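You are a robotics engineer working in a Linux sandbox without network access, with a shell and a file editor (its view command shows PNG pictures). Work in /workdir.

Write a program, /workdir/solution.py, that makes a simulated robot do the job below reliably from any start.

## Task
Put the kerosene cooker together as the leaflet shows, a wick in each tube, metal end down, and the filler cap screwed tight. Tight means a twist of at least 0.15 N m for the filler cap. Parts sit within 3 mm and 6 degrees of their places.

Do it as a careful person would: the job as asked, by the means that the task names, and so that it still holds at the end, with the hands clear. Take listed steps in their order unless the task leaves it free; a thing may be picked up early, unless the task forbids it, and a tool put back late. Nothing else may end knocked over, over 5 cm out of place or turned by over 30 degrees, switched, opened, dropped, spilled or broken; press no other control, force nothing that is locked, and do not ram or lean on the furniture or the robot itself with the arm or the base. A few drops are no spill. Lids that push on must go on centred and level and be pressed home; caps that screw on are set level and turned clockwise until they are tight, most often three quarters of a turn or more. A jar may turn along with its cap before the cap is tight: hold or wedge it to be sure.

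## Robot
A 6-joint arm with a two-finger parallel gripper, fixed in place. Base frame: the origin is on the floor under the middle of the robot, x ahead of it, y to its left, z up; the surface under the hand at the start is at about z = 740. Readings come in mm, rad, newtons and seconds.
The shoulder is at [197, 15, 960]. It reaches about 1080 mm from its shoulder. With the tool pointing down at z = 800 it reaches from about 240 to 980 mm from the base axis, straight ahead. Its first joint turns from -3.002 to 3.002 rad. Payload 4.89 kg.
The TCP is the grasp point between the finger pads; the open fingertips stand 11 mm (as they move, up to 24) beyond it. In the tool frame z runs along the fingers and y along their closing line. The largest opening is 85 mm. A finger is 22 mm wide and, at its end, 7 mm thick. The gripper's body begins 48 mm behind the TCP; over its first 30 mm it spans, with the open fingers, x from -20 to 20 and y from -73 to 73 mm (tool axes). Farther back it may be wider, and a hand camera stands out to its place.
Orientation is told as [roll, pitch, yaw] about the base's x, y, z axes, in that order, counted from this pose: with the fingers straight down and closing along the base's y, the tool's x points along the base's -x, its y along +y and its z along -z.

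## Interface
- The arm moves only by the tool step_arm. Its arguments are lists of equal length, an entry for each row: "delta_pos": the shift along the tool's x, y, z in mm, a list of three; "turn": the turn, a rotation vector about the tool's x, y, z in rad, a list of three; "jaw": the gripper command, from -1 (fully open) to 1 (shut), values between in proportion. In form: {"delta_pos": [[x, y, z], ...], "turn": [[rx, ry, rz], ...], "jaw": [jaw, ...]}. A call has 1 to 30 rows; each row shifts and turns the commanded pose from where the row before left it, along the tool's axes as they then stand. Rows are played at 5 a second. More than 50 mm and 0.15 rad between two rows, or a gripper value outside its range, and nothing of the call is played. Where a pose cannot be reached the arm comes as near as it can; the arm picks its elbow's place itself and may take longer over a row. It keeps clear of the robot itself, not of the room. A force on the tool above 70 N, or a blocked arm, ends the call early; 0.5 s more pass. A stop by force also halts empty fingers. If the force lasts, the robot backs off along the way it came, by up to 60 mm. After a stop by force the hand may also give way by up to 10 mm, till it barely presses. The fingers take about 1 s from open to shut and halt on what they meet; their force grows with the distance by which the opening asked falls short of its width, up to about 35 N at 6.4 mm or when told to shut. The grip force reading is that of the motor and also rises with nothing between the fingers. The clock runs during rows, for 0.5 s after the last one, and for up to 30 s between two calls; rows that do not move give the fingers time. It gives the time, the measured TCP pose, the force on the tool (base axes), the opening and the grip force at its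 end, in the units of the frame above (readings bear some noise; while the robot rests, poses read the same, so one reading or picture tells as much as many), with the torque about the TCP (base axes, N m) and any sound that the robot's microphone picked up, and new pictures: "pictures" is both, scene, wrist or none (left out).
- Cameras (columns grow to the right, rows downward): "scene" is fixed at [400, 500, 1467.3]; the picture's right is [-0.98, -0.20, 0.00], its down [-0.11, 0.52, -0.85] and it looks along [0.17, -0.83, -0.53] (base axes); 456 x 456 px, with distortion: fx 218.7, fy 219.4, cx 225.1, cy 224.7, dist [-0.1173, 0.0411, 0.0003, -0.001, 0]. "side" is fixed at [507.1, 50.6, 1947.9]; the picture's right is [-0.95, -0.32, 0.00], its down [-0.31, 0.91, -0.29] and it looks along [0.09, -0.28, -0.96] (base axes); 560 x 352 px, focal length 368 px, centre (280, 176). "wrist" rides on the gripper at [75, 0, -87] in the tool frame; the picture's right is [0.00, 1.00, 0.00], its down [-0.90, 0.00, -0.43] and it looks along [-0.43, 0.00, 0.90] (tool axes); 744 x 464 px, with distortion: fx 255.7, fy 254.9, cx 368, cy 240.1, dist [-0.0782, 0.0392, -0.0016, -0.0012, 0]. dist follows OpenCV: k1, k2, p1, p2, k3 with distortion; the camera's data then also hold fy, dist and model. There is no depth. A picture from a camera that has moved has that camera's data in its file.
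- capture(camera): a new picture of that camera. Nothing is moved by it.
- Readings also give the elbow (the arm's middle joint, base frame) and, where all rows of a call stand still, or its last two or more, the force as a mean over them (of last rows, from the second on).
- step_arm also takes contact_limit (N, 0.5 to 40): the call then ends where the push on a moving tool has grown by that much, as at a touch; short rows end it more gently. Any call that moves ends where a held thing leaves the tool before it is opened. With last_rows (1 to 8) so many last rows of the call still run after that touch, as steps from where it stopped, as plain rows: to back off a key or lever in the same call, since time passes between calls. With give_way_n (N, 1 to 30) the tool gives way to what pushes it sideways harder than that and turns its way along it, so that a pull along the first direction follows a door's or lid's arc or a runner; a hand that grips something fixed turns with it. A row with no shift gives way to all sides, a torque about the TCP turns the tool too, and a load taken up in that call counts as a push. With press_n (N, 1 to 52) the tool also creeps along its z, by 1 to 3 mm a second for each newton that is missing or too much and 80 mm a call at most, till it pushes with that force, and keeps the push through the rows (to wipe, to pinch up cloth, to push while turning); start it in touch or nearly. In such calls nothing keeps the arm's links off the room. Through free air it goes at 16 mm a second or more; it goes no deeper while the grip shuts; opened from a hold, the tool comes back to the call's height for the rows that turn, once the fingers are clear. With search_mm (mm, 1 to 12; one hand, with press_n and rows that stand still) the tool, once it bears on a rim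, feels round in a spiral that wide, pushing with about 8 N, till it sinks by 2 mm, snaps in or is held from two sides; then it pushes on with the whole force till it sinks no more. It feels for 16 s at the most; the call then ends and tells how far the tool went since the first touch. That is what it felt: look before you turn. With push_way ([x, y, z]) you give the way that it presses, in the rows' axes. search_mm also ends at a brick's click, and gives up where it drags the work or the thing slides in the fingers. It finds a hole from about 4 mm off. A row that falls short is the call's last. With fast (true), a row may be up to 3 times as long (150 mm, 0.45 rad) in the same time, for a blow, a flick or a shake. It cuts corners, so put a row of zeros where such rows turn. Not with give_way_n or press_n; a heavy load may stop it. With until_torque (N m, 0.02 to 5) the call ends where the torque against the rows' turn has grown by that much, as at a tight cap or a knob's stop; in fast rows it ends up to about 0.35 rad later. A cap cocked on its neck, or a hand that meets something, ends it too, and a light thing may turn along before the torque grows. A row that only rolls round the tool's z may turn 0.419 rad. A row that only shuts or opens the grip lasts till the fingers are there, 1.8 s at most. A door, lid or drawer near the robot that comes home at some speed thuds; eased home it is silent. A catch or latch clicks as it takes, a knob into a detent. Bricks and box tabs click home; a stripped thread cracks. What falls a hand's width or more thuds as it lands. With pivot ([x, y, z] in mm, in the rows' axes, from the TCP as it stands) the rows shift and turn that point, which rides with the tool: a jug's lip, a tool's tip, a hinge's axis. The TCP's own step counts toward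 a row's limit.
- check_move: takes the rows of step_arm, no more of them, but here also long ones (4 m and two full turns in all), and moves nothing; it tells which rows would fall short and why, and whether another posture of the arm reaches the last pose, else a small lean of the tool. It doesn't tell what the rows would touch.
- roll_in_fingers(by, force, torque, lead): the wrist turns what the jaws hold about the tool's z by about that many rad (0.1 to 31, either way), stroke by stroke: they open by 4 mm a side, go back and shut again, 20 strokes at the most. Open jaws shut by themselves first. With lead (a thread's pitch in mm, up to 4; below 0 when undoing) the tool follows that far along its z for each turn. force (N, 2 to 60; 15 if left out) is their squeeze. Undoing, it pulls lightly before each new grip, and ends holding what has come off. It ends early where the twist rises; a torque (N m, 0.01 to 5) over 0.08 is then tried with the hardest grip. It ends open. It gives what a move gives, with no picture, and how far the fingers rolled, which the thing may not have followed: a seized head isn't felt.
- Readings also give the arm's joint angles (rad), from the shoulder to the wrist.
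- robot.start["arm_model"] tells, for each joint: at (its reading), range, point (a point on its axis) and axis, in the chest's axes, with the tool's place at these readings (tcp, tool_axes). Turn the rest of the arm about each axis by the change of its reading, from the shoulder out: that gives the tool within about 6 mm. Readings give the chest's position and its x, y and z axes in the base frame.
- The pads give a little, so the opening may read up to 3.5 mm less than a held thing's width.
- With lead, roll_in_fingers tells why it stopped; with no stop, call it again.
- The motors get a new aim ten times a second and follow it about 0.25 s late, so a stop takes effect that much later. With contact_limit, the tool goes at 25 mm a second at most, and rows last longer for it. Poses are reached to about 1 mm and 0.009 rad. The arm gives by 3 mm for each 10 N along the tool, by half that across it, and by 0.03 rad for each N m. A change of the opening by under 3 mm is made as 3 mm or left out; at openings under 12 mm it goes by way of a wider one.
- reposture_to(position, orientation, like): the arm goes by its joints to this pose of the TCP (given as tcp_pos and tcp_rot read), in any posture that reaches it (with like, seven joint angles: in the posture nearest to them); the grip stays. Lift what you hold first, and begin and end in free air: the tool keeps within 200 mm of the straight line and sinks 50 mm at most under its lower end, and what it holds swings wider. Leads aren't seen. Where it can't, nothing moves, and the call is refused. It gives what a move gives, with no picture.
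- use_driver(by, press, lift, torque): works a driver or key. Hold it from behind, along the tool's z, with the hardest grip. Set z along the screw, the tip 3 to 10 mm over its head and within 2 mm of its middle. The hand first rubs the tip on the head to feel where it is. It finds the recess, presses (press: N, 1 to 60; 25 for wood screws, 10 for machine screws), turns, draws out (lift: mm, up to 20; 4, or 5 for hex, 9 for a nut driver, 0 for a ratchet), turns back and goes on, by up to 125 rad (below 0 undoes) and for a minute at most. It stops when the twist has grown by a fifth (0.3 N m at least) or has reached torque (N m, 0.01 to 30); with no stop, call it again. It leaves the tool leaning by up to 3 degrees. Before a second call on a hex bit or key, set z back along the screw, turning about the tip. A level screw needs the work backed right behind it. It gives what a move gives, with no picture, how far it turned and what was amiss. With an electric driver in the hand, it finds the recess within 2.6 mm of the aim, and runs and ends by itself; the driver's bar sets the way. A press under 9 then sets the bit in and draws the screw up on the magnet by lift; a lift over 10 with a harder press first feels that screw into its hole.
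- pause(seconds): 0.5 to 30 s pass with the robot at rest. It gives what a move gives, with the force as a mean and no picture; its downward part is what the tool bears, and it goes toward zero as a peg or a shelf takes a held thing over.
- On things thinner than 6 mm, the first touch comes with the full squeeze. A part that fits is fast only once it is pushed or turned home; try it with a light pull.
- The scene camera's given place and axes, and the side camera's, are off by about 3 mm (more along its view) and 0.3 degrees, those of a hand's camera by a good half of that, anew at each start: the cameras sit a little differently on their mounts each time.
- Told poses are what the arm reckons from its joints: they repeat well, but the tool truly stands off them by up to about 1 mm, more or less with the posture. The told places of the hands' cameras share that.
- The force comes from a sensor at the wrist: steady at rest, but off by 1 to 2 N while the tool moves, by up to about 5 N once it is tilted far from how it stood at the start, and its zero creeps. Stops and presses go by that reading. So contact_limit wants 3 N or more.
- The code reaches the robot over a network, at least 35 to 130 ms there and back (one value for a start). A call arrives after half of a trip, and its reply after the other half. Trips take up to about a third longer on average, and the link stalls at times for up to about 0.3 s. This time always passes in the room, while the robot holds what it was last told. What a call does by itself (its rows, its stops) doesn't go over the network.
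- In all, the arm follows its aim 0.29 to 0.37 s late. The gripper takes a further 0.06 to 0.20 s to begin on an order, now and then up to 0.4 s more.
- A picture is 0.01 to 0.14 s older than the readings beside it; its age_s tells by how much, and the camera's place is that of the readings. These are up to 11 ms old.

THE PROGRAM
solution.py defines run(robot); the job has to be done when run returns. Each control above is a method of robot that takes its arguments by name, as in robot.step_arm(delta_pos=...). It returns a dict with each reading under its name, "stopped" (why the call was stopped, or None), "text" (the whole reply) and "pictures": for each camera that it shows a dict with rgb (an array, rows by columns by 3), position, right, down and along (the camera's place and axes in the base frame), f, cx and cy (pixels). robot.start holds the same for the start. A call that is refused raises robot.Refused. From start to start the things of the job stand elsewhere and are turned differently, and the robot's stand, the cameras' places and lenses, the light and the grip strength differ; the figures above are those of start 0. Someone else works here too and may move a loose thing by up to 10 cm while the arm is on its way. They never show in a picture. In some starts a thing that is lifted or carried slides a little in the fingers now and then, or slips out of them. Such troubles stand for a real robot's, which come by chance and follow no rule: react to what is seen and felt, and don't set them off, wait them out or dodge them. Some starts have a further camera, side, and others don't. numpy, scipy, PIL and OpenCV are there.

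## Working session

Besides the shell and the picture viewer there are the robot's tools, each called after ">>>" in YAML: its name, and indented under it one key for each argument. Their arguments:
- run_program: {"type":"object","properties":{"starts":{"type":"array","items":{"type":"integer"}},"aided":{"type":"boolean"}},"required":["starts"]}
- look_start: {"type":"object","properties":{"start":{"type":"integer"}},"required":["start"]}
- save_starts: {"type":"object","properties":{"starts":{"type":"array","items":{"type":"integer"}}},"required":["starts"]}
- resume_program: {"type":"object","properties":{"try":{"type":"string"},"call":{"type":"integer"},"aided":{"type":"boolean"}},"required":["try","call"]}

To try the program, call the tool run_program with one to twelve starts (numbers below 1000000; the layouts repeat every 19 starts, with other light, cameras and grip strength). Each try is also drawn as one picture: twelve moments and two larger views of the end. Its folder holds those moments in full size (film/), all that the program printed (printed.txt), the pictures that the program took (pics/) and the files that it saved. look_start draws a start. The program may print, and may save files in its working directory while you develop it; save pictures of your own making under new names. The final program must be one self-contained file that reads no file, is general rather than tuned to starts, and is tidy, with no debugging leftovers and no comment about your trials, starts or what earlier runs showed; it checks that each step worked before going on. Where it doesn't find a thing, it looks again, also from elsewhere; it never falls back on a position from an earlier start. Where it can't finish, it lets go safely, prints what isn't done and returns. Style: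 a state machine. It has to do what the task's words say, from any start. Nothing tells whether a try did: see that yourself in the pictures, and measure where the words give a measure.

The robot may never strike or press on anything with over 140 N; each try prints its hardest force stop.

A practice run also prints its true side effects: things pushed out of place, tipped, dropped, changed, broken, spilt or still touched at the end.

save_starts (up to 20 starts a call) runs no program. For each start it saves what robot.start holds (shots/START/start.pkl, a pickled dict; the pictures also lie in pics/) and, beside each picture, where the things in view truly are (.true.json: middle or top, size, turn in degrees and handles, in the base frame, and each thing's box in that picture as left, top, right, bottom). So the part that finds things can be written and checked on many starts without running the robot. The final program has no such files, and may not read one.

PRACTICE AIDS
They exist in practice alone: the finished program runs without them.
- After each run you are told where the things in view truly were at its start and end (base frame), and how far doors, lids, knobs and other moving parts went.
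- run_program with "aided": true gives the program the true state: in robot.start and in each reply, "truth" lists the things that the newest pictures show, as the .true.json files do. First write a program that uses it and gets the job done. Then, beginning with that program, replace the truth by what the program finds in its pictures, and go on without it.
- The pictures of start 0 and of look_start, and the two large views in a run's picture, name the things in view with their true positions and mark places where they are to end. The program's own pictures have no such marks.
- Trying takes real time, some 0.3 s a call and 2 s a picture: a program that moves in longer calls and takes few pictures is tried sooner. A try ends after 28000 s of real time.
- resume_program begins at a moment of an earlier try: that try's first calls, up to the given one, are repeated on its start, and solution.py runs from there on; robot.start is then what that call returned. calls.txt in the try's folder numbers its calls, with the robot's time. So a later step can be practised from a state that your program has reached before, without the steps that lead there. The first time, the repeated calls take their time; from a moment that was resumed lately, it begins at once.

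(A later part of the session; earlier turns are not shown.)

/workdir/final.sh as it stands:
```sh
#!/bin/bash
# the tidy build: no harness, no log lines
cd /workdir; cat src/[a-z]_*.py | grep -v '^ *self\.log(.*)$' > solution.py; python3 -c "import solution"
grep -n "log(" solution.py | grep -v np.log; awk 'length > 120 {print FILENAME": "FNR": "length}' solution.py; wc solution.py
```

View /workdir/runs/032_start229/film.png

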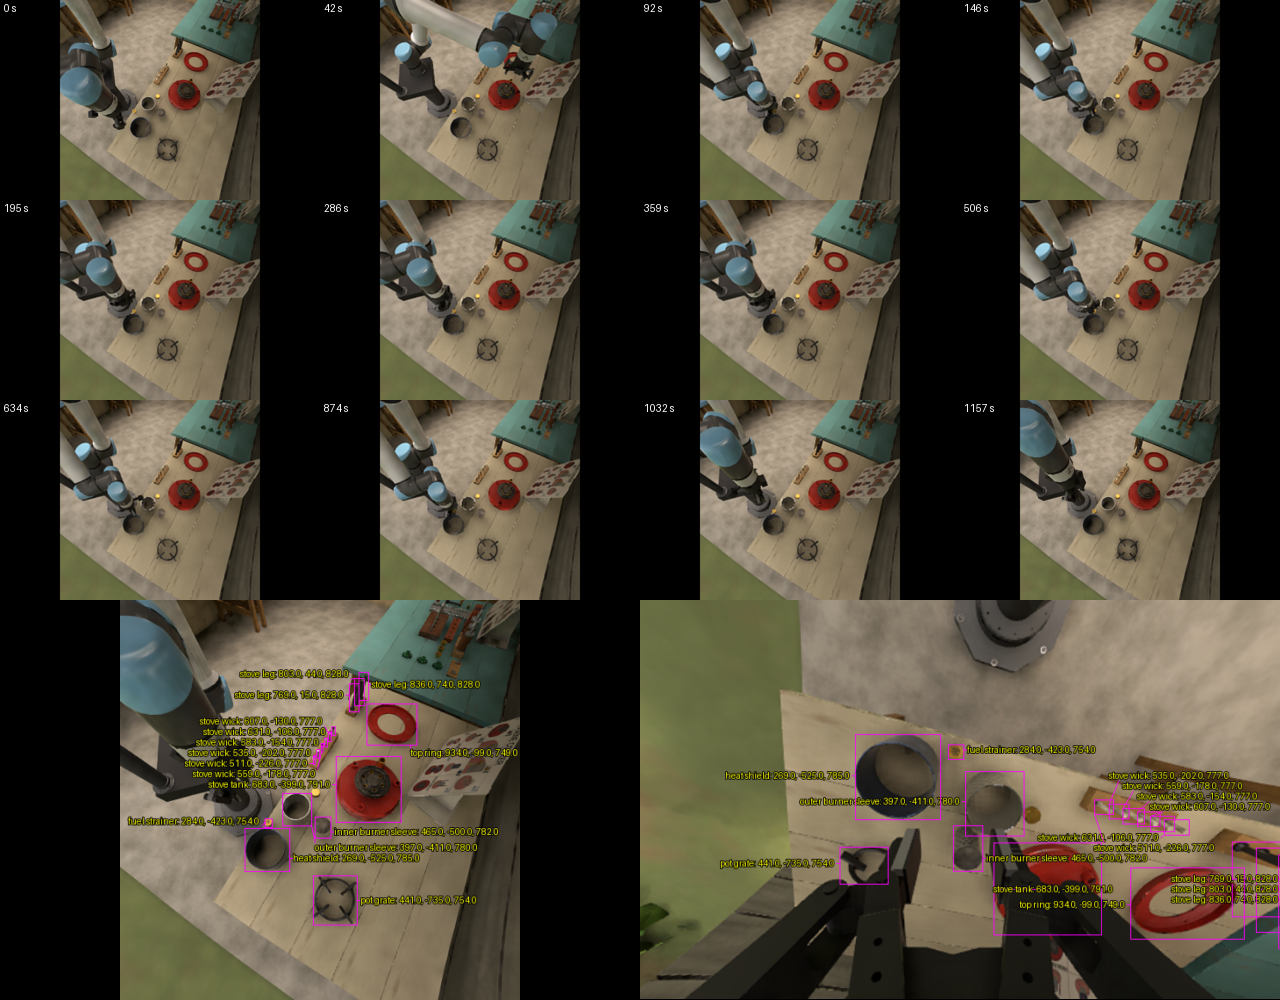

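View /workdir/runs/032_start231/film.png

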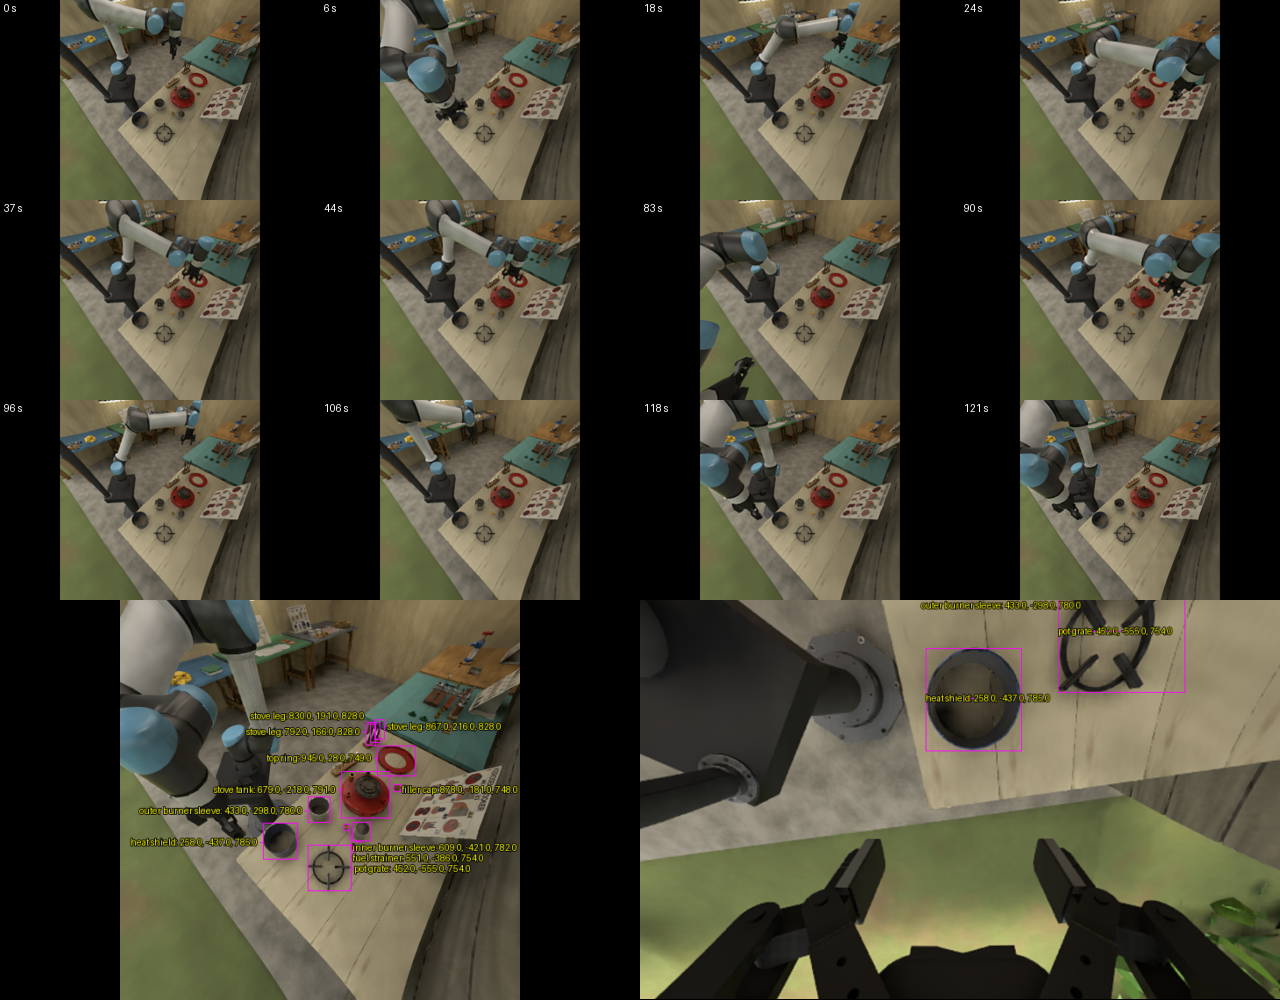

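```bash
cd /workdir && ./build.sh dev.py && cat src/f_search.py && sed -n 1,330p src/g_job.py
```

```text
# ---------------------------------------------------------------- searching the table

CELL = 2.0


class Chart:
    """The edges that several views show, laid out on level planes over a patch of table."""

    def __init__(self, views, low, high):
        self.views = views
        self.free = [view.free_pixels() for view in views]
        axes = [a + CELL * np.arange(np.ceil((b - a) / CELL / 8) * 8) for a, b in zip(low[:2], high)]
        self.cells = np.stack(np.meshgrid(*axes, [TABLE]), -1)[:, :, 0]

    def _slopes(self, z):
        """For each view, the colour's slope in each cell, as x + iy, and the view's weight there."""
        size = self.cells.shape[1::-1]
        knots = cv2.resize(self.cells, (size[0] // 4, size[1] // 4)) + z * Z
        for view, free in zip(self.views, self.free):
            uv = cv2.resize(view.project(knots).astype(np.float32), size)
            steep = unit(view.camera.p - knots)[..., 2].astype(np.float32)
            weight = cv2.resize(steep ** 4, size) * cv2.remap(free, uv, None, cv2.INTER_NEAREST)
            left, top, width, height = cv2.boundingRect(np.uint8(weight > 0.02))
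            if width:
                patch = np.s_[top:top + height, left:left + width]
                rgb = cv2.GaussianBlur(view.colours(uv[patch]), (0, 0), 0.8)
                dx, dy = (cv2.Sobel(rgb, -1, k, 1 - k, scale=0.25) for k in (1, 0))
                yield patch, dx + 1j * dy, weight[patch]

    def _fields(self, keys):
        """Edge strength and direction for each (height, tint); for ANY the angle is doubled."""
        fields = {key: np.zeros(self.cells.shape[:2], np.complex64) for key in keys}
        for z in {z for z, _ in fields}:
            tints = [tint for height, tint in fields if height == z]
            weights = np.full(self.cells.shape[:2], 0.4, np.float32)
            for patch, slope, weight in self._slopes(z):
                weights[patch] += weight
                for tint in tints:
                    if any(tint):
                        tinted = slope @ np.float32(tint)
                        edge = tinted / (np.abs(tinted) + 8)
                    else:
                        edge = (slope ** 2).sum(-1) / ((np.abs(slope) ** 2).sum(-1) + 200)
                    fields[z, tint][patch] += weight * edge
            for tint in tints:
                fields[z, tint] /= weights
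        return fields

    def _evidence(self, thing, tilt, yaws):
        """For each yaw, a map of how well the edges agree with the thing resting in each cell."""
        rest = thing.kind.resting(tilt, np.zeros(3), 0.0).shifted(-TABLE * Z)
        rows = thing.edges(rest, 1e5 * Z)
        rows[:, :3] = rows[:, :3] @ rest.R.T
        rows[:, 0] += rest.p
        rows = rows[np.abs(rows[:, 1, 2]) < 0.7]
        points, along, out = (rows[:, k, 0] + 1j * rows[:, k, 1] for k in range(3))
        normals = 1j * along / np.abs(along) * np.sign((out / along).imag)
        keys = [(3 * round(row[0, 2] / 3), tuple(row[3])) for row in rows]
        fields = self._fields(keys)
        for yaw in yaws:
            places, outward = points * np.exp(1j * yaw), normals * np.exp(1j * yaw)
            half = int(np.abs(places).max() / CELL) + 2
            i, j = (np.round(part / CELL).astype(int) + half for part in (places.imag, places.real))
            total = 0
            for (z, tint), field in fields.items():
                these = np.array([key == (z, tint) for key in keys])
                kernel = np.zeros((2 * half + 1,) * 2, np.complex64)
                np.add.at(kernel, (i[these], j[these]), outward[these] ** (1 if any(tint) else 2))
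                for part in (np.real, np.imag):
                    total += cv2.filter2D(part(field).copy(), -1, part(kernel).copy(),
                                          borderType=cv2.BORDER_CONSTANT)
            yield yaw, total / len(rows)

    def candidates(self, thing, tilt, others, count=2):
        """The likeliest poses of a thing in the room that the others leave."""
        kind, yaws = thing.kind, [0.0]
        if kind.oblong or 0 < tilt < np.pi:
            yaws = np.arange(0, np.pi * (1 if kind.oblong else 2), 0.09 if kind.oblong else 9 / max(kind.height, 36))
        best, best_yaw = np.full(self.cells.shape[:2], -1.0), np.zeros(self.cells.shape[:2])
        for yaw, evidence in self._evidence(thing, tilt, yaws):
            best_yaw[evidence > best] = yaw
            best = np.maximum(best, evidence)
        footing = min(kind.drums[0][1], kind.height / 2) if tilt else kind.drums[0][1]
        for other in others:
            for at, radius, bottom, _, _ in other.kind.drums:
                if bottom == 0 and not other.perched and (footing > 20 or other.kind not in (RING, GRATE)):
                    best[apart(self.cells, other.pose.at([*at, 0])) < radius + max(footing - 8, 0)] = -1
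        for _ in range(count):
            peak = np.unravel_index(best.argmax(), best.shape)
            yield best[peak], kind.resting(tilt, self.cells[peak], best_yaw[peak])
            best[apart(self.cells, self.cells[peak]) < 20] = -1

    def leads(self, thing, others, tilts=(0.0,)):
        """Pairs of likeness and pose for the places where the thing may be, the likeliest first."""
        fits = [(evidence, self._refine(thing, pose, others))
                for tilt in tilts for evidence, pose in self.candidates(thing, tilt, others)]
        leads, middle = [], thing.kind.height / 2 * Z
        for evidence, fit in sorted(fits, key=lambda pair: -pair[0] * pair[1].quality):
            if all(apart(fit.pose.at(middle), pose.at(middle)) > 15 for _, pose in leads):
                leads.append((evidence * fit.quality, fit.pose))
        return leads

    def find(self, thing, others):
        """The upright thing's pose, or None if nothing on the patch looks enough like it."""
        likeness, pose = self.leads(thing, others)[0]
        return pose if likeness > thing.kind.likeness else None

    def _refine(self, thing, pose, others):
        kind = thing.kind
        views = nearest_first(self.views, pose.at(kind.height / 2 * Z))[:4]
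        if kind.turns < ROUND and not kind.oblong:
            pose = best_turn(views[:3], thing, pose)
        return fit_on_table(views, thing, pose, others, shifts(5, 1))


def nearest_first(views, point):
    return sorted(views, key=lambda view: apart(view.camera.p, point) + 400 * ~view.sees(point))


def unchanged(earlier, later, thing, pose):
    """Whether what looks like the thing at a pose in later views was there in earlier ones too."""
    middle = pose.at(thing.kind.height / 2 * Z)
    then, now = (scan(nearest_first(views, middle)[:3], thing, pose, shifts(2, 1)).max()
                 for views in (earlier, later))
    return then > 0.78 * now


def fit_on_table(views, thing, pose, others, changes):
    """Fits a thing that rests near a pose, shifted by one of changes and perhaps turned a little."""
    kind = thing.kind
    pose = pose.shifted(changes[scan(views, thing, pose, changes, others).argmax()])
    turns = kind.turns < ROUND or abs(pose.R[2, 2]) < 0.5
    about, sway = (Pose(pose.at(kind.height / 2 * Z)), 0.0) if pose.tumbled else (pose, kind.sway)
    return Fit(views, thing, pose, (3, 3, 0, sway, sway, 0.05 * turns), others, (3, 2, 1.5), about)


def how_it_lies(views, thing, lead, others):
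    """The best fit among all the ways in which a part can rest at about the place of a lead."""
    kind, middle = thing.kind, lead.at(thing.kind.height / 2 * Z)
    changes = shifts(26, 1.5)
    fits = [fit_on_table(views, thing, lead, others, shifts(6, 1))]
    for tilt in thing.tilts:
        yaws = [0.0]
        if 0 < tilt < np.pi:
            yaw = max(np.arange(0, 2 * np.pi, 0.2) + lead.yaw, key=lambda yaw: scan(
                views, thing, kind.resting(tilt, middle, yaw), changes[::3], others, blur=2.0).max())
            yaws = [yaw, yaw + np.pi]
        fits += [fit_on_table(views, thing, kind.resting(tilt, middle, yaw), others, changes) for yaw in yaws]

    def merit(fit):
        if not (thing.handled or fit.pose.tumbled):
            return 1.6 * fit.quality
        votes = [v for view in views for v in kind.ends(view, kind, fit.pose, others)] if kind.ends else []
        return fit.quality * (1 + 0.6 * np.clip(votes or 0, -1, 1).mean()) + 0.03 * (fit is fits[0])

    return max(fits, key=merit)


def fit_perched(views, thing, pose, others, span):
    """Fits a part that rests on other things, perhaps aslant, within span of a pose."""
    kind = thing.kind
    step = 1.5 + kind.radius / 40
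    changes = np.vstack([shifts(span, step) + z * Z for z in np.arange(-2, min(kind.entry, 45) + 12, 1.5 * step)])
    starts = []
    for slant in shifts(0.24, 0.12):
        start = Pose(pose.p, turn(slant) @ pose.R)
        evidence = np.concatenate([scan(views, thing, start, some, others, blur=step)
                                   for some in np.array_split(changes, len(changes) // 1000 + 1)])
        starts.append((evidence.max(), start.shifted(changes[evidence.argmax()])))
    fits = []
    for _, start in sorted(starts, key=lambda pair: -pair[0])[:4]:
        start = Fit(views, thing, start, (4, 4, 4, 0.1, 0.1, 0), others, (9, 6, 4, 3)).pose
        if kind.turns < ROUND:
            start = best_turn(views, thing, start)
        fits.append(Fit(views, thing, start, (2, 2, 2, 0.05, 0.05, 0.05 * (kind.turns < ROUND)), others))
    return max(fits, key=lambda fit: fit.quality)


def gapes(views, thing, others):
    """Whether the hole that a part should fill is seen to be open."""
    hole = Thing(Kind("hole", lambda sketch: sketch.rim(*thing.kind.mouth), []))
    return bool(thing.kind.mouth) and scan(views, hole, thing.pose, shifts(0.5, 0.5), others).max() > 0.42


def in_place(thing, fit):
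    """Whether a fit shows a part where it is meant to sit."""
    off = thing.pose.inv() * fit.pose
    return fit.quality > thing.kind.shows and np.linalg.norm(off.p) < 3 and off.tilt < 0.05


def best_turn(views, thing, pose):
    """The pose, turned about its axis to agree best with the views."""
    half = np.pi / thing.kind.turns
    poses = [pose * upright(np.zeros(3), yaw) for yaw in np.arange(-half, half, 0.05)]
    return max(poses, key=lambda p: scan(views, thing, p, shifts(2, 2)).max())
# ---------------------------------------------------------------- the job

SWEEPS = [[(540, b, 0) for b in (-65, -40, -15, 10)] + [(800, b, 0) for b in (10, -10, -30, -50)],
          [(760, b, 1.2) for b in (-80, -55, -30, -5, 20, 45)]
          + [(480, b, -1.2) for b in (45, 15, -15, -45, -75)]]
SWEEP_HEIGHT = 330.0
IN_HAND_SLACK = (2.0, 0.5, 0.6, 0.04, 0.015, 0.02)
# How a part may have slid in the fingers (tool axes): across them, or along them within three spans.
SLIDES = [np.array(list(product(xs, np.arange(-2, 2.1, 0.8), zs)))
          for xs, zs in [(np.arange(-12, 12.1, 0.5), [0])]
          + [((-1, 0, 1), np.arange(low, low + 8.6, 0.5)) for low in (-12.5, 4, 12.5)]]
NUDGES = [(0, 0), (0, 0), (0, 0), (3, 0), (-3, 0), (0, 2), (0, -2)]
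CAP_PITCH, CAP_TORQUE, CAP_SINKS = 2.3, 0.35, 4.5
MOST_SETBACKS = 16


class Job:
    """The state machine: each state is a method that returns the next one."""

    def __init__(self, robot):
        self.arm = Arm(robot)
        self.bench = Bench(self.arm)
        self.mount = Pose()              # the camera's true place in the frame of its told one
        self.views, self.sweeps = [], 0  # of the table as it was at first
        self.to_do = list(LEAFLET_ORDER)
        self.part = self.seat = None     # the part in hand or next, and its place on the tank
        self.grip = self.held = None     # the tool in the part's frame; the part in the tool's
        self.rest = None                 # where the part can be set down
        self.turning = False             # whether the grip is one to stand a fallen part up
        self.tight = False
        self.wanted, self.leads, self.searches = None, [], 0
        self.pull = None                 # the way to draw the wanted thing nearer
        self.setbacks = self.misses = 0
        self.trouble = None

    def run(self):
        state, last_resorts = self.survey, {self.give_up: self.retreat, self.retreat: self.report}
        while state:
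            try:
                state = state()
            except Exception as error:
                state = last_resorts.get(state) or self.setback(f"a step failed ({error!r})", self.resume)

    # -- moving and looking

    def look(self):
        if self.held:
            self.part.pose = self.arm.pose * self.held
        return View(self.arm.picture(), self.mount, self.arm.pose, self.arm.width)

    def travel(self, goal):
        """Goes over everything to goal and feels its way down; False if it was stopped."""
        arm, bench = self.arm, self.bench
        cloud, load = hand_points(max(arm.width, arm.opening)), self.part if self.held else None
        if self.held:
            cloud = np.vstack([cloud, self.held.at(self.part.kind.points())])
        z = max(bench.safe_height(pose, cloud, load) for pose in (arm.aim, goal))
        rise, (low, top) = bench.way_up(arm.aim, z), bench.way_up(goal, z)
        pace = 25 if load and load.kind is RING else 40
        way = [*rise, *map(bench.within_reach, arm.line(rise[1], top, pace - 1, 0.125)[:-1]), top]
        if top.p[2] < goal.p[2] + 2:
            return arm.move(*way[:-1], goal, step=pace, rest=2)
        return arm.move(*way, step=pace) and arm.move(low, goal, step=12, rest=2, contact_limit=10)

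    def look_from(self, place, height, yaw):
        """A picture from that height over a place, or from as much higher as things demand."""
        bench, lean = self.bench, -np.arcsin(self.arm.pose.R[2, 0]) if self.held else 0.0
        goal = Pose([*place[:2], TABLE + height], pointing(yaw, lean))
        if self.held:
            cloud = self.held.at(self.part.kind.points())
            goal.p[2] = max(goal.p[2], bench.safe_height(goal, cloud, self.part))
        while bench.gaps([bench.within_reach(goal)], hand_points(self.arm.width), self.part).min() < 15:
            goal.p[2] += 15
        self.travel(bench.within_reach(goal))
        return self.look()

    def look_around(self, place, height=300):
        return [self.look_from(place, height, self.arm.outward(place) + roll) for roll in (-1.5, 0, 1.5)]

    def sweep(self, stations):
        return [self.look_from(self.arm.hub + radius * heading(np.radians(degrees)), SWEEP_HEIGHT,
                               np.radians(degrees) + roll) for radius, degrees, roll in stations]

    def chart(self, views, places, margin):
        return Chart(views, np.min(places, 0) - margin, np.max(places, 0) + margin)

    def lost_hold(self):
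        return self.held is not None and (self.arm.let_slip or self.arm.width < self.part.kind.width * 0.4)

    def setback(self, trouble, state):
        """Reports what went wrong and goes on with state, unless too much has."""
        print(f"Setback: {trouble}.")
        self.log("!! " + trouble)
        self.trouble, self.setbacks = trouble, self.setbacks + 1
        return state if self.setbacks <= MOST_SETBACKS else self.give_up

    def out_of_reach(self, thing):
        self.wanted, self.pull = thing, self.bench.way_to_draw(thing)
        return self.setback(f"the {thing.kind.name} is out of reach", self.draw_in if self.pull else self.give_up)

    def seek(self, thing, *leads):
        """The state that starts a search for a thing, at the leads first."""
        self.wanted, self.leads, self.searches = thing, list(leads), 0
        return self.inspect

    def tank_moved(self):
        return self.setback("the tank was not where it was seen", self.seek(self.bench.tank))

    def interrupted(self):
        """The state after a move that did not come to its end."""
        if self.lost_hold():
            return self.setback(f"the {self.part.kind.name} slipped out", self.recover)
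        return self.setback("the hand met something", self.seek(self.bench.tank))

    def resume(self):
        """The state to go on with after a search."""
        if self.held:
            return self.interrupted() if self.lost_hold() else self.set_down if self.turning else self.carry
        if self.part and self.part.base is self.bench.tank:
            return self.check
        return self.choose if self.bench.ground is not None else self.survey

    # -- taking stock

    def survey(self):
        """Sweeps over the table, a new way each time, and finds the tank."""
        if self.sweeps == len(SWEEPS):
            return self.give_up
        if not self.views:
            self.arm.move(*self.bench.way_up(self.arm.aim, TABLE + SWEEP_HEIGHT))
        self.views += self.sweep(SWEEPS[self.sweeps])
        self.sweeps += 1
        if self.bench.tank:
            return self.take_stock
        pose = self.chart(self.views, [v.tool.p for v in self.views], 350).find(Thing(TANK), [])
        if not pose:
            return self.setback("the tank was not found", self.survey)
        self.bench.tank = Thing(TANK, pose)
        self.bench.things.append(self.bench.tank)
        return self.calibrate

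    def calibrate(self):
        """Measures the tank, and how the camera sits on its mount, from five sides."""
        tank, middle = self.bench.tank, self.arm.outward(self.bench.tank.pose.p)
        views = [self.look_from(tank.pose.p, height, middle + roll)
                 for height, roll in ((270, 1.57), (270, -1.57), (200, -1.7), (200, 0), (200, 1.7))]
        changes = shifts(6, 1)
        pose = tank.pose.shifted(changes[scan(views, tank, tank.pose, changes).argmax()])
        fit = Fit(views, tank, pose, (5, 5, 0, 0.002, 0.002, 0.05), (), (6, 4, 3, 2, 1.5, 1.5),
                  mount=self.mount, mount_slack=(3, 3, 3, 0.004, 0.004, 0.004))
        self.log("calibrate", fit=fit, thing=tank)
        if min(Fit([view], tank, fit.pose, (0.3,) * 3 + (0,) * 3, (), (1.5,)).quality for view in views) < 0.25:
            pose = self.chart(self.look_around(tank.pose.p), [tank.pose.p], 260).find(tank, [])
            tank.place(pose or tank.pose)
            return self.setback("the tank was not where it was seen", self.calibrate)
        self.mount = fit.mount
        tank.place(upright(fit.pose.p, fit.pose.yaw))
        for view in self.views:
            view.camera = view.told * self.mount
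        return self.take_stock

    def take_stock(self):
        """Finds the parts and holders in the pictures of the sweeps."""
        bench = self.bench
        chart = self.chart(self.views, [v.tool.p for v in self.views], 350)
        missing = []
        for kind in [k for k in PLAINEST_FIRST if all(t.kind is not k for t in bench.things)]:
            thing = Thing(kind)
            stored, places = STORES.get(kind, (None, []))
            for place in places:
                Thing(stored).put_on(thing, place)
            pose = chart.find(thing, bench.things)
            if pose:
                thing.place(pose)
                bench.things += [thing] + thing.riders
                self.log("found " + kind.name, at=pose.p)
            else:
                missing.append(kind.name)
        if missing:
            return self.setback(f"the {' and the '.join(missing)} could not be found", self.survey)
        bench.mark_ground()
        self.setbacks = 0
        return self.choose

    # -- taking a part

    def choose(self):
        """Picks the next part, its seat and a grip that suits both."""
        if not self.to_do:
            return self.retreat
        kind, bench, hub = self.to_do[0], self.bench, self.arm.hub
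        taken = [t.seat.p for t in bench.tank.riders if t.kind is kind]
        free = [s for s in kind.seats if all(apart(s.p, p) > 10 for p in taken)]
        self.seat = max(free, key=lambda s: apart(bench.tank.pose.at(s.p), hub))
        self.part = min(bench.loose(kind), key=lambda t: (t.base is not None, apart(t.pose.p, hub)))
        self.turning = self.part.pose.tumbled
        if self.turning:
            return self.setback(f"the {kind.name} has fallen over", self.plan_turn)
        if (kind is RING or (kind is LEG and not taken)) and self.setbacks < 4:
            self.wanted = bench.loose(RING)[0]
            self.pull = bench.way_to_draw(self.wanted)
            if self.pull:
                return self.setback("the top ring is hard to reach", self.draw_in)
        cost, pose, self.grip = bench.choose_grip(self.part, self.seat)
        if np.isinf(cost) or (kind is CAP and not bench.over_neck()):
            return self.out_of_reach(bench.tank if pose else self.part)
        self.part.pose = pose
        self.log("choose " + kind.name, cost=cost, lean=np.arccos(-self.grip.R[2, 2]), roll=self.arm.posture(self.part.pose * self.grip).roll)
        return self.approach

    def plan_turn(self):
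        way = self.bench.way_to_turn(self.part)
        if not way:
            return self.give_up
        self.part.pose, self.grip, self.rest = way
        self.log("choose turn", lean=-np.arcsin((way[0] * way[1]).R[2, 0]), tilts=np.degrees([way[0].tilt, way[2].tilt]), rest=way[2].p)
        return self.approach

    def stood_off(self, tool):
        """The tool's pose before it goes for a grip, and after it has let go."""
        if self.turning:
            return tool * Pose(-STANDOFF * Z)
        return tool.shifted(hover_over(self.part.kind, self.grip) * self.part.pose.R[:, 2])

    def approach(self):
        self.arm.opening = self.part.kind.opening
        if not self.travel(self.stood_off(self.part.pose * self.grip)):
            return self.interrupted()
        return self.grasp if self.part.perched else self.locate

    def locate(self):
        """Measures the part from right before the fingers."""
        part, kind = self.part, self.part.kind
        fit = fit_on_table([self.look()], part, part.pose, self.bench.others(part), shifts(7, 0.7))
        self.log("locate", fit=fit, thing=part)
        if fit.quality < (0.25 if self.turning else 0.35):
            return self.setback(f"the {kind.name} was not where it was seen", self.seek(part.base or part))
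        part.pose = fit.pose
        return self.grasp

    def grasp(self):
        arm, part, kind = self.arm, self.part, self.part.kind
        goal = part.pose * self.grip
        over = self.stood_off(goal)
        arm.move(over)
        arm.settle(over, tip_reach(kind.width) * Z)
        arm.feel(goal.p - over.p, 5)
        self.log("down", err=arm.pose.p - goal.p)
        if (kind is RING and not part.perched) or (self.turning and kind in (WICK, LEG)):
            # So little of it stands over the table that the fingertips have to touch that first.
            arm.feel(-9 * Z, 3, step=1)
            self.log("table")
            arm.move(arm.aim.shifted(Z))
        elif kind is RING:
            arm.feel(-4 * part.pose.R[:, 2], 3, step=1)
        if kind is RING:
            arm.grip(kind.width - 8)
        if np.linalg.norm(arm.pose.p - goal.p) < 6 and arm.width > kind.width - 4:
            arm.grip(0)
        self.log("shut")
        if not max(kind.width - (10 if self.turning else 4), 1) < arm.width < kind.width + 4:
            arm.grip(kind.opening)
            arm.move(over)
            again = self.retake if part.perched else self.seek(part.base or part)
            return self.setback(f"the fingers missed the {kind.name}", again)
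        self.held = arm.pose.inv() * part.pose
        self.held.p[1] = self.grip.inv().p[1]
        if not self.turning:
            self.rest = upright(next(self.bench.free_places(part)), part.pose.yaw) if part.perched else part.pose
        self.misses, part.handled = 0, True
        part.take_off()
        return self.resume if arm.move(arm.aim.shifted(24 * Z), step=8) else self.interrupted()

    # -- setting it in

    def over_seat(self, height):
        """The tool's pose with the held part that high over its seat."""
        return (self.bench.tank.pose * self.seat).shifted(height * Z) * self.held.inv()

    def off_seat(self):
        """Where the held part is, seen from its seat."""
        return (self.bench.tank.pose * self.seat).inv() * self.arm.pose * self.held

    def carry(self):
        bench, kind = self.bench, self.part.kind
        seats = spun(self.seat, kind)
        costs = bench.seat_costs(self.part, seats, self.held)
        if np.isinf(costs.min()) or (kind is CAP and not bench.over_neck()):
            return self.setback(f"the {kind.name} cannot be set in with this grip", self.set_down)
        self.seat = seats[np.argmin(costs)]
        low = self.over_seat(kind.entry + 14)
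        goal = bench.way_up(low, self.over_seat(bench.hover(self.part, self.seat)).p[2])[0]
        self.log("carry", cost=min(costs), roll=self.arm.posture(goal).roll)
        return self.aim if self.travel(goal) and not self.lost_hold() else self.interrupted()

    def measure_hold(self, view):
        """Finds how the part sits in the fingers; it is left as it was if it hardly shows."""
        part, tool, others = self.part, self.arm.pose, self.bench.others(self.part)
        pads = tool * Pose((tip_reach(part.kind.width) - 6) * Z)
        reaches = (5, 3, 2, 1.5) if part.kind in (OUTER, SHIELD) else (3, 2, 1.5)

        starts = [np.zeros(3)]
        # On a wick, a slide along the fingers only shows by touch.
        for slides in SLIDES[:1] if part.kind is WICK else SLIDES:
            middle = slides.mean(0)
            evidence = scan([view], part, part.pose.shifted(tool.R @ middle), (slides - middle) @ tool.R.T, others)
            for _ in range(2 if middle[2] else 3):
                starts.append(slides[evidence.argmax()])
                evidence[np.linalg.norm(slides - starts[-1], axis=1) < 3] = -1

        def merit(fit):
            slide = np.abs((fit.pose.p - part.pose.p) @ tool.R)
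            return fit.quality - 0.06 * (slide[0] > 3) - 0.1 * (slide[2] > 3)

        fit = max((Fit([view], part, part.pose.shifted(tool.R @ start), IN_HAND_SLACK, others, reaches, pads)
                   for start in starts), key=merit)
        self.log("in hand", fit=fit, thing=part, frame=tool)
        if fit.quality > 0.3 and fit.spread[0] < 1.2:
            part.pose, self.held = fit.pose, tool.inv() * fit.pose

    def measure_tank(self, view):
        """Measures the tank anew; False if it is not there."""
        tank, others = self.bench.tank, self.bench.others(self.bench.tank)
        changes = shifts(4, 1)
        evidence = scan([view], tank, tank.pose, changes, others)
        start = tank.pose.shifted(changes[np.argmax(evidence - 0.01 * np.linalg.norm(changes, axis=1))])
        fit = Fit([view], tank, start, (1.5, 1.5, 0, 0, 0, 0.01), others, (3, 2, 1.5))
        self.log("tank", fit=fit, thing=tank)
        there = fit.quality > 0.2
        if there:
```

>>> run_program:
  starts: [229,231,228]
  aided: true

```text
start 229: the program ran to its end; ended at 729 s after 285 calls; force stops 0; side effects: none; picture: runs/033_start229/film.png
truly, at the start (base frame, mm): stove tank middle [683.0, -399.0, 791.0], turned 136.0 degrees; stove wick middle [631.0, -106.0, 777.0], turned -135.0 degrees; stove wick middle [607.0, -130.0, 777.0], turned -135.0 degrees; stove wick middle [583.0, -154.0, 777.0], turned -135.0 degrees; stove wick middle [559.0, -178.0, 777.0], turned -135.0 degrees; stove wick middle [535.0, -202.0, 777.0], turned -135.0 degrees; stove wick middle [511.0, -226.0, 777.0], turned -135.0 degrees; inner burner sleeve middle [465.0, -500.0, 782.0], turned -110.0 degrees; outer burner sleeve middle [397.0, -411.0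, 780.0], turned -134.0 degrees; heat shield middle [312.0, -556.0, 785.0], turned 68.0 degrees; stove leg middle [836.0, 74.0, 828.0], turned -139.0 degrees; stove leg middle [803.0, 44.0, 828.0], turned -139.0 degrees; stove leg middle [769.0, 15.0, 828.0], turned -139.0 degrees; top ring middle [934.0, -99.0, 749.0], turned 36.0 degrees; pot grate middle [441.0, -735.0, 754.0], turned -70.0 degrees; fuel strainer middle [284.0, -423.0, 754.0], turned 46.0 degrees
truly, at the end (base frame, mm): stove tank middle [683.0, -399.0, 791.0], turned 136.0 degrees; stove wick middle [631.0, -106.0, 777.0], turned -135.0 degrees; stove wick middle [607.0, -130.0, 777.0], turned -135.0 degrees; stove wick middle [583.0, -154.0, 777.0], turned -135.0 degrees; stove wick middle [559.0, -178.0, 777.0], turned -135.0 degrees; stove wick middle [646.0, -246.0, 745.0], turned 90.0 degrees; stove wick middle [708.0, -424.0, 826.0], turned 146.0 degrees; inner burner sleeve middle [465.0, -500.0, 782.0], turned -110.0 degrees; outer burner sleeve middle [397.0, -411.0, 780.0], turned -134.0 degrees; heat shield middle [312.0, -556.0, 785.0], turned 68.0 degrees; stove leg middle [836.0, 74.0, 828.0], turned -139.0 degrees; stove leg middle [803.0, 44.0, 828.0], turned -139.0 degrees; stove leg middle [769.0, 15.0, 828.0], turned -139.0 degrees; top ring middle [934.0, -99.0, 749.0], turned 36.0 degrees; pot grate middle [441.0, -735.0, 754.0], turned -70.0 degrees; fuel strainer middle [750.0, -329.0, 828.0], turned 37.0 degrees
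Setback: the wick slipped out.
Setback: a step failed (UFuncTypeError(<ufunc 'multiply'>, 'same_kind', dtype('float64'), dtype('bool'), 2)).
Setback: the fingers missed the wick.
Setback: a step failed (UFuncTypeError(<ufunc 'multiply'>, 'same_kind', dtype('float64'), dtype('bool'), 2)).
Setback: the fingers missed the wick.
Setback: a step failed (UFuncTypeError(<ufunc 'multiply'>, 'same_kind', dtype('float64'), dtype('bool'), 2)).
Setback: the fingers missed the wick.
Setback: a step failed (UFuncTypeError(<ufunc 'multiply'>, 'same_kind', dtype('float64'), dtype('bool'), 2)).
Setback: the fingers missed the wick.
Setback: a step failed (UFuncTypeError(<ufunc 'multiply'>, 'same_kind', dtype('float64'), dtype('bool'), 2)).
Setback: the fingers missed the wick.
Setback: a step failed (UFuncTypeError(<ufunc 'multiply'>, 'same_kind', dtype('float64'), dtype('bool'), 2)).
Setback: the fingers missed the wick.
Setback: a step failed (UFuncTypeError(<ufunc 'multiply'>, 'same_kind', dtype('float64'), dtype('bool'), 2)).
Setback: the fingers missed the wick.
Setback: a step failed (UFuncTypeError(<ufunc 'multiply'>, 'same_kind', dtype('float64'), dtype('bool'), 2)).
Setback: the fingers missed the wick.
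Stopped: the fingers missed the wick. Not put in: wick, wick, wick, wick, wick, inner sleeve, outer sleeve, heat shield, leg, leg, leg, top ring, grate.

start 231: the program ran to its end; ended at 123 s after 50 calls; force stops 0; side effects: none; picture: runs/033_start231/film.png
truly, at the start (base frame, mm): stove tank middle [679.0, -218.0, 791.0], turned -137.0 degrees; stove wick middle [683.0, 41.0, 777.0], turned -144.0 degrees; stove wick middle [655.0, 21.0, 777.0], turned -144.0 degrees; stove wick middle [627.0, 1.0, 777.0], turned -144.0 degrees; stove wick middle [600.0, -18.0, 777.0], turned -144.0 degrees; stove wick middle [572.0, -38.0, 777.0], turned -144.0 degrees; stove wick middle [544.0, -58.0, 777.0], turned -144.0 degrees; inner burner sleeve middle [609.0, -421.0, 782.0], turned 33.0 degrees; outer burner sleeve middle [433.0, -298.0, 780.0], turned -139.0 degrees; heat shield middle [258.0, -437.0, 785.0], turned -135.0 degrees; stove leg middle [867.0, 216.0, 828.0], turned -147.0 degrees; stove leg middle [830.0, 191.0, 828.0], turned -147.0 degrees; stove leg middle [792.0, 166.0, 828.0], turned -147.0 degrees; top ring middle [945.0, 28.0, 749.0], turned 48.0 degrees; pot grate middle [452.0, -555.0, 754.0], turned -6.0 degrees; fuel strainer middle [551.0, -386.0, 754.0], turned 146.0 degrees
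truly, at the end (base frame, mm): stove tank middle [679.0, -218.0, 791.0], turned -137.0 degrees; inner burner sleeve middle [609.0, -421.0, 782.0], turned 33.0 degrees; outer burner sleeve middle [433.0, -298.0, 780.0], turned -139.0 degrees; heat shield middle [258.0, -437.0, 785.0], turned -135.0 degrees; stove leg middle [867.0, 216.0, 828.0], turned -147.0 degrees; stove leg middle [830.0, 191.0, 828.0], turned -147.0 degrees; stove leg middle [792.0, 166.0, 828.0], turned -147.0 degrees; top ring middle [945.0, 28.0, 749.0], turned 48.0 degrees; pot grate middle [452.0, -555.0, 754.0], turned -6.0 degrees; fuel strainer middle [551.0, -386.0, 754.0], turned 146.0 degrees; filler cap middle [878.0, -181.0, 748.0], turned 106.0 degrees
Setback: the filler cap could not be found.
Setback: the filler cap could not be found.
Stopped: the filler cap could not be found. Not put in: strainer, filler cap, wick, wick, wick, wick, wick, wick, inner sleeve, outer sleeve, heat shield, leg, leg, leg, top ring, grate.

start 228: the program ran to its end; ended at 951 s after 448 calls; force stops 0; side effects: none; picture: runs/033_start228/film.png
truly, at the start (base frame, mm): stove tank middle [735.0, -372.0, 791.0], turned -133.0 degrees; stove wick middle [800.0, -47.0, 777.0], turned -144.0 degrees; stove wick middle [772.0, -67.0, 777.0], turned -144.0 degrees; stove wick middle [745.0, -87.0, 777.0], turned -144.0 degrees; stove wick middle [717.0, -107.0, 777.0], turned -144.0 degrees; stove wick middle [690.0, -127.0, 777.0], turned -144.0 degrees; stove wick middle [662.0, -146.0, 777.0], turned -144.0 degrees; inner burner sleeve middle [578.0, -515.0, 782.0], turned -128.0 degrees; outer burner sleeve middle [466.0, -413.0, 780.0], turned -131.0 degrees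; heat shield middle [322.0, -577.0, 785.0], turned -172.0 degrees; stove leg middle [908.0, 68.0, 828.0], turned -140.0 degrees; stove leg middle [874.0, 39.0, 828.0], turned -140.0 degrees; stove leg middle [840.0, 10.0, 828.0], turned -140.0 degrees; top ring middle [997.0, -140.0, 749.0], turned -58.0 degrees; pot grate middle [457.0, -762.0, 754.0], turned 16.0 degrees; fuel strainer middle [661.0, -218.0, 754.0], turned 153.0 degrees
truly, at the end (base frame, mm): stove tank middle [736.0, -373.0, 791.0], turned -133.0 degrees; stove wick middle [701.0, -365.0, 826.0], turned 77.0 degrees; stove wick middle [726.0, -339.0, 826.0], turned 167.0 degrees; stove wick middle [712.0, -400.0, 826.0], turned 158.0 degrees; inner burner sleeve middle [737.0, -373.0, 878.0], turned -111.0 degrees; outer burner sleeve middle [736.0, -374.0, 875.0], turned -113.0 degrees; heat shield middle [736.0, -374.0, 880.0], turned -136.0 degrees; stove leg middle [640.0, -403.0, 875.0], turned -144.0 degrees; stove leg middle [758.0, -276.0, 875.0], turned 117.0 degrees; stove leg middle [809.0, -442.0, 875.0], turned -103.0 degrees; top ring middle [736.0, -374.0, 949.0], turned -133.0 degrees; pot grate middle [736.0, -374.0, 952.0], turned 92.0 degrees; fuel strainer middle [664.0, -306.0, 828.0], turned 156.0 degrees; filler cap middle [664.0, -306.0, 839.0], turned -111.0 degrees; wick holder middle [731.0, -97.0, 753.0], turned -144.0 degrees
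Setback: the wick did not go in.
Setback: the wick did not go in.
Setback: the wick did not go in.
Setback: the wick did not go in.
Setback: the wick did not sit straight.
Setback: the wick did not go in.
The cooker is put together and its filler cap is tight.
```

```bash
cd /workdir; sed -n 330,582p src/g_job.py; tail -15 dev.py
```

```text
        if there:
            tank.place(fit.pose)
        return there

    def aim(self):
        """Brings the part right over its seat, by pictures that show both."""
        arm, kind = self.arm, self.part.kind
        for _ in range(3):
            view = self.look()
            self.measure_hold(view)
            if not self.measure_tank(view):
                return self.tank_moved()
            goal = self.over_seat(kind.entry + 5) * Pose([*NUDGES[self.misses % len(NUDGES)], 0])
            far = np.linalg.norm(goal.p - arm.pose.p) > 3
            level = Pose([*goal.p[:2], arm.aim.p[2]], goal.R)
            if far and not arm.move(level, goal, step=12, contact_limit=8):
                break
            if not arm.settle(goal, self.held.p) or not far:
                break
        return self.interrupted() if self.lost_hold() else self.insert

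    def insert(self):
        """Lowers the part by feel, harder if it sticks, and after a miss with a search."""
        arm, kind = self.arm, self.part.kind
        for limit in (4, 8):
            if self.off_seat().p[2] > min(kind.guided, 5) and not self.lost_hold():
                arm.feel(-(self.off_seat().p[2] + 8) * Z, limit, step=2.5)
                self.log("lowered", off=self.off_seat().p)
        stuck = self.off_seat().p[2] > kind.guided and not self.lost_hold()
        if stuck and (kind in (OUTER, SHIELD) or self.misses in (1, 3, 4)):
            arm.feel_round()
            self.log("searched", off=self.off_seat().p, text=str(arm.stopped))
        return self.interrupted() if self.lost_hold() else self.confirm

    def confirm(self):
        """Makes sure, before letting go, that the part is down in its seat and not beside it."""
        kind, view = self.part.kind, self.look()
        if kind not in (STRAINER, WICK):
            self.measure_hold(view)
        if not self.measure_tank(view) and self.misses < 2:
            return self.setback("the tank was not where it was seen", self.withdraw)
        off = self.off_seat()
        self.log("confirm", off=off.p, tilt=np.degrees(off.tilt))
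        if off.p[2] > kind.guided:
            if kind in (STRAINER, WICK, LEG) and 3 < abs(kind.entry - off.p[2]) < 22:
                # It stands on the mouth of its hole, which tells how far it has slid along the fingers.
                self.held = self.held.shifted((kind.entry - off.p[2]) * self.arm.pose.R[2])
            return self.setback(f"the {kind.name} did not go in", self.withdraw)
        if self.misses < 3 and (np.hypot(*off.p[:2]) > 4 + off.p[2] / 5 or off.tilt > 0.06):
            return self.setback(f"the {kind.name} did not sit straight", self.withdraw)
        return self.release

    def withdraw(self):
        self.misses += 1
        rise = max(self.part.kind.entry + 14 - self.off_seat().p[2], 8)
        if not self.arm.move(self.arm.aim.shifted(rise * Z), step=8, rest=2):
            return self.interrupted()
        return self.aim if self.misses % len(NUDGES) else self.set_down

    def release(self):
        arm, kind = self.arm, self.part.kind
        arm.grip(kind.release)
        self.held = None
        self.part.put_on(self.bench.tank, self.seat)
        self.back_off()
        return self.check

    def back_off(self):
        goal = self.stood_off(self.arm.aim)
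        self.arm.move(goal if self.turning else self.bench.way_up(self.arm.aim, goal.p[2])[0], step=20, rest=2)

    def seated(self, views):
        part, others = self.part, self.bench.others(self.part)
        slack = (1.5, 1.5, 0.6, 0.015, 0.015, 0.03 * (part.kind.turns < ROUND))
        fit = Fit(views, part, part.pose, slack, others, (3, 2, 1.5))
        self.log("check", fit=fit, thing=part)
        return in_place(part, fit) and not gapes(views, part, others)

    def check(self):
        """Looks at the part that was let go, from more sides if there is doubt."""
        part, kind, views = self.part, self.part.kind, [self.look()]
        self.measure_tank(views[0])
        if not self.seated(views):
            views = self.look_around(part.pose.p, part.pose.p[2] + kind.height + 60 - TABLE)
            if not self.measure_tank(views[1]):
                return self.tank_moved()
            if not self.seated(views):
                return self.setback(f"the {kind.name} is not in its place", self.retake)
        return self.tick_off

    def tick_off(self):
        if self.part.kind is CAP and not self.tight:
            return self.screw
        self.to_do.pop(0)
        self.part, self.setbacks = None, 0
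        return self.choose

    def screw(self):
        """Turns the cap about the neck's axis until the twist rises."""
        arm, tool, rolled = self.arm, self.bench.over_neck(), 0.0
        arm.opening = CAP.release
        if not tool:
            return self.out_of_reach(self.bench.tank)
        if not arm.move(self.bench.way_up(tool, arm.aim.p[2])[0], tool.shifted(22 * Z)):
            return self.interrupted()
        if not self.measure_tank(self.look()):
            return self.tank_moved()
        tool = self.bench.over_neck() or tool
        arm.feel(tool.p - arm.aim.p, 5)
        arm.settle(tool, tip_reach(CAP.width) * Z)
        while rolled < 30 and not (arm.stopped and rolled):
            rolled += arm.roll(by=16, force=20, torque=CAP_TORQUE, lead=CAP_PITCH) + 0.01
            self.log("rolled", rolled=rolled, text=str(arm.stopped))
        twisted = "torque asked" in arm.stopped
        self.tight = twisted and rolled > CAP_SINKS / CAP_PITCH * np.pi
        if twisted and not self.tight:
            arm.roll(by=-rolled - 3, force=20, lead=-CAP_PITCH)
        arm.grip(CAP.release)
        self.back_off()
        if not self.tight:
            return self.setback("the filler cap did not get tight", self.retake)
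        self.part.take_off()
        self.part.put_on(self.bench.tank, self.seat.shifted(-CAP_SINKS * Z))
        return self.check

    # -- when something is amiss

    def search(self):
        """Looks for the wanted thing round its last place, and the next times all over the table."""
        thing, kind, others = self.wanted, self.wanted.kind, self.bench.others(self.wanted)
        if self.searches > len(SWEEPS):
            self.trouble = f"the {kind.name} could not be found"
            return self.give_up
        if self.searches:
            views = self.sweep(SWEEPS[self.searches - 1])
            chart = self.chart(views, [v.tool.p for v in views], 350)
        else:
            views = self.look_around(thing.middle)
            chart = self.chart(views, [thing.middle], 200 + kind.radius)
        self.searches += 1

        def scenery(pose):
            return thing.handled and apart(pose.p, self.rest.p) > 20 and unchanged(self.views, views, thing, pose)

        least = kind.likeness / (4 if kind.tumbles else 1)
        leads = chart.leads(thing, others, thing.tilts)
        self.log("found leads", likeness=[100 * l for l, _ in leads], old=[bool(scenery(p)) for _, p in leads], tilts=[np.degrees(p.tilt) for _, p in leads])
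        self.leads = [pose for likeness, pose in leads if likeness > least and not scenery(pose)][:4]
        return self.inspect

    def inspect(self):
        """Follows the next lead; a part that may have fallen over gets a close look."""
        thing, kind = self.wanted, self.wanted.kind
        if not self.leads:
            return self.search
        thing.place(self.leads.pop(0))
        if kind.tumbles:
            top = thing.pose.at(kind.points())[:, 2].max()
            views = self.look_around(thing.middle, top + 45 - TABLE)
            fit = how_it_lies(views, thing, thing.pose, self.bench.others(thing))
            self.log("inspect", fit=fit, thing=thing)
            if fit.quality < 0.35:
                return self.inspect
            thing.place(fit.pose)
        self.log("found " + kind.name, at=thing.pose.p)
        return self.resume

    def draw_in(self):
        """Slides the top ring or the tank nearer to the robot."""
        arm, thing = self.arm, self.wanted
        (pull, tool, opening), play = self.pull, HOOK_PLAY * (thing.kind is RING)
        arm.opening = opening
        if self.travel(tool):
            if thing.kind is TANK:
                arm.grip(0)
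            arm.move(tool.shifted(pull + play * unit(pull)), step=5, contact_limit=25)
            self.log("drawn in", pull=pull)
            arm.grip(opening)
            arm.move(arm.aim.shifted(-play / 2 * unit(pull)))
            thing.place(thing.pose.shifted(pull))
        return self.seek(thing)

    def retake(self):
        """Finds a part that was let go or dropped about its seat, so that it can be taken again."""
        part, kind, others = self.part, self.part.kind, self.bench.others(self.part)
        if not part.base:
            part.put_on(self.bench.tank, self.seat)
        views = self.look_around(part.pose.p, part.pose.p[2] + kind.height + 80 - TABLE)
        fit = fit_perched(views, part, part.pose, others, 20 + kind.radius / 2)
        self.log("retake", fit=fit, thing=part)
        gone = fit.quality < min(kind.shows, 0.3) or gapes(views, part, others)
        if in_place(part, fit) and not gone:
            return self.tick_off
        part.take_off()
        if gone:
            return self.seek(part)
        part.pose = fit.pose
        return self.choose

    def recover(self):
        """Looks for a part that slipped out of the fingers, first where it would have dropped."""
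        part, tank = self.part, self.bench.tank
        part.pose, self.held = self.arm.pose * self.held, None
        self.arm.grip(part.kind.opening)
        if not self.turning and apart(part.pose.p, tank.pose.at(self.seat.p)) < 12 + part.kind.radius / 2:
            return self.retake
        return self.seek(part, self.rest) if apart(part.pose.p, self.rest.p) < 12 else self.seek(part)

    def set_down(self):
        """Sets the held part down: turned if it had fallen over, else where it was taken."""
        self.lower_to_rest()
        return self.interrupted() if self.held else self.seek(self.part, self.rest)

    def lower_to_rest(self):
        arm = self.arm
        if not self.travel(self.rest.shifted(26 * Z) * self.held.inv()):
            return
        self.measure_hold(self.look())
        over = self.rest.shifted(26 * Z) * self.held.inv()
        arm.move(over)
        arm.settle(over, self.held.p)
        arm.feel(-40 * Z, step=2.5)
        self.log("set down", by=arm.pose.p - over.p)
        if arm.pose.p[2] > over.p[2] - 16 and not self.turning:
            arm.feel_round()
        if not self.lost_hold():
            self.part.pose, self.held = self.rest, None
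            arm.grip(self.part.kind.opening)
            self.back_off()

    def give_up(self):
        """Puts down what the hand holds: where it came from, or else on a free place."""
        if self.held and not self.lost_hold():
            self.lower_to_rest()
        if self.held and not self.lost_hold():
            self.rest = self.part.kind.resting(self.rest.tilt, next(self.bench.free_places(self.part)), self.rest.yaw)
            self.lower_to_rest()
        return self.retreat

    def retreat(self):
        arm, bench = self.arm, self.bench
        arm.move(*bench.way_up(arm.aim, max(bench.top(bench.things) + 100, TABLE + SWEEP_HEIGHT)))
        return self.report

    def report(self):
        if self.to_do:
            print(f"Stopped: {self.trouble}. Not put in: {', '.join(kind.name for kind in self.to_do)}.")
        else:
            print("The cooker is put together and its filler cap is tight.")


def run(robot):
    Job(robot).run()
        elif not tag.startswith(('choose', 'carry', 'found')):
            out += f" p {a.pose.p} F {a.reply['ft_force']} w {a.width} g {a.reply['grasp_force']}"
        for k, v in kw.items(): out += f' {k} {np.round(v, 2) if not isinstance(v, (str, bool)) else v}'
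        note(out)
    def save(s):
        for r in s.records: r['pic'] = {k: v for k, v in r['pic'].items() if k != 'rgb'}
        pickle.dump(s.records, open('records.pkl', 'wb'))
_picture = Arm.picture
def _keep(arm):
    Dev.pic = _picture(arm); return Dev.pic
Arm.picture = _keep
def run(robot):
    j = Dev(robot)
    try: j.run()
    finally: j.save()
```

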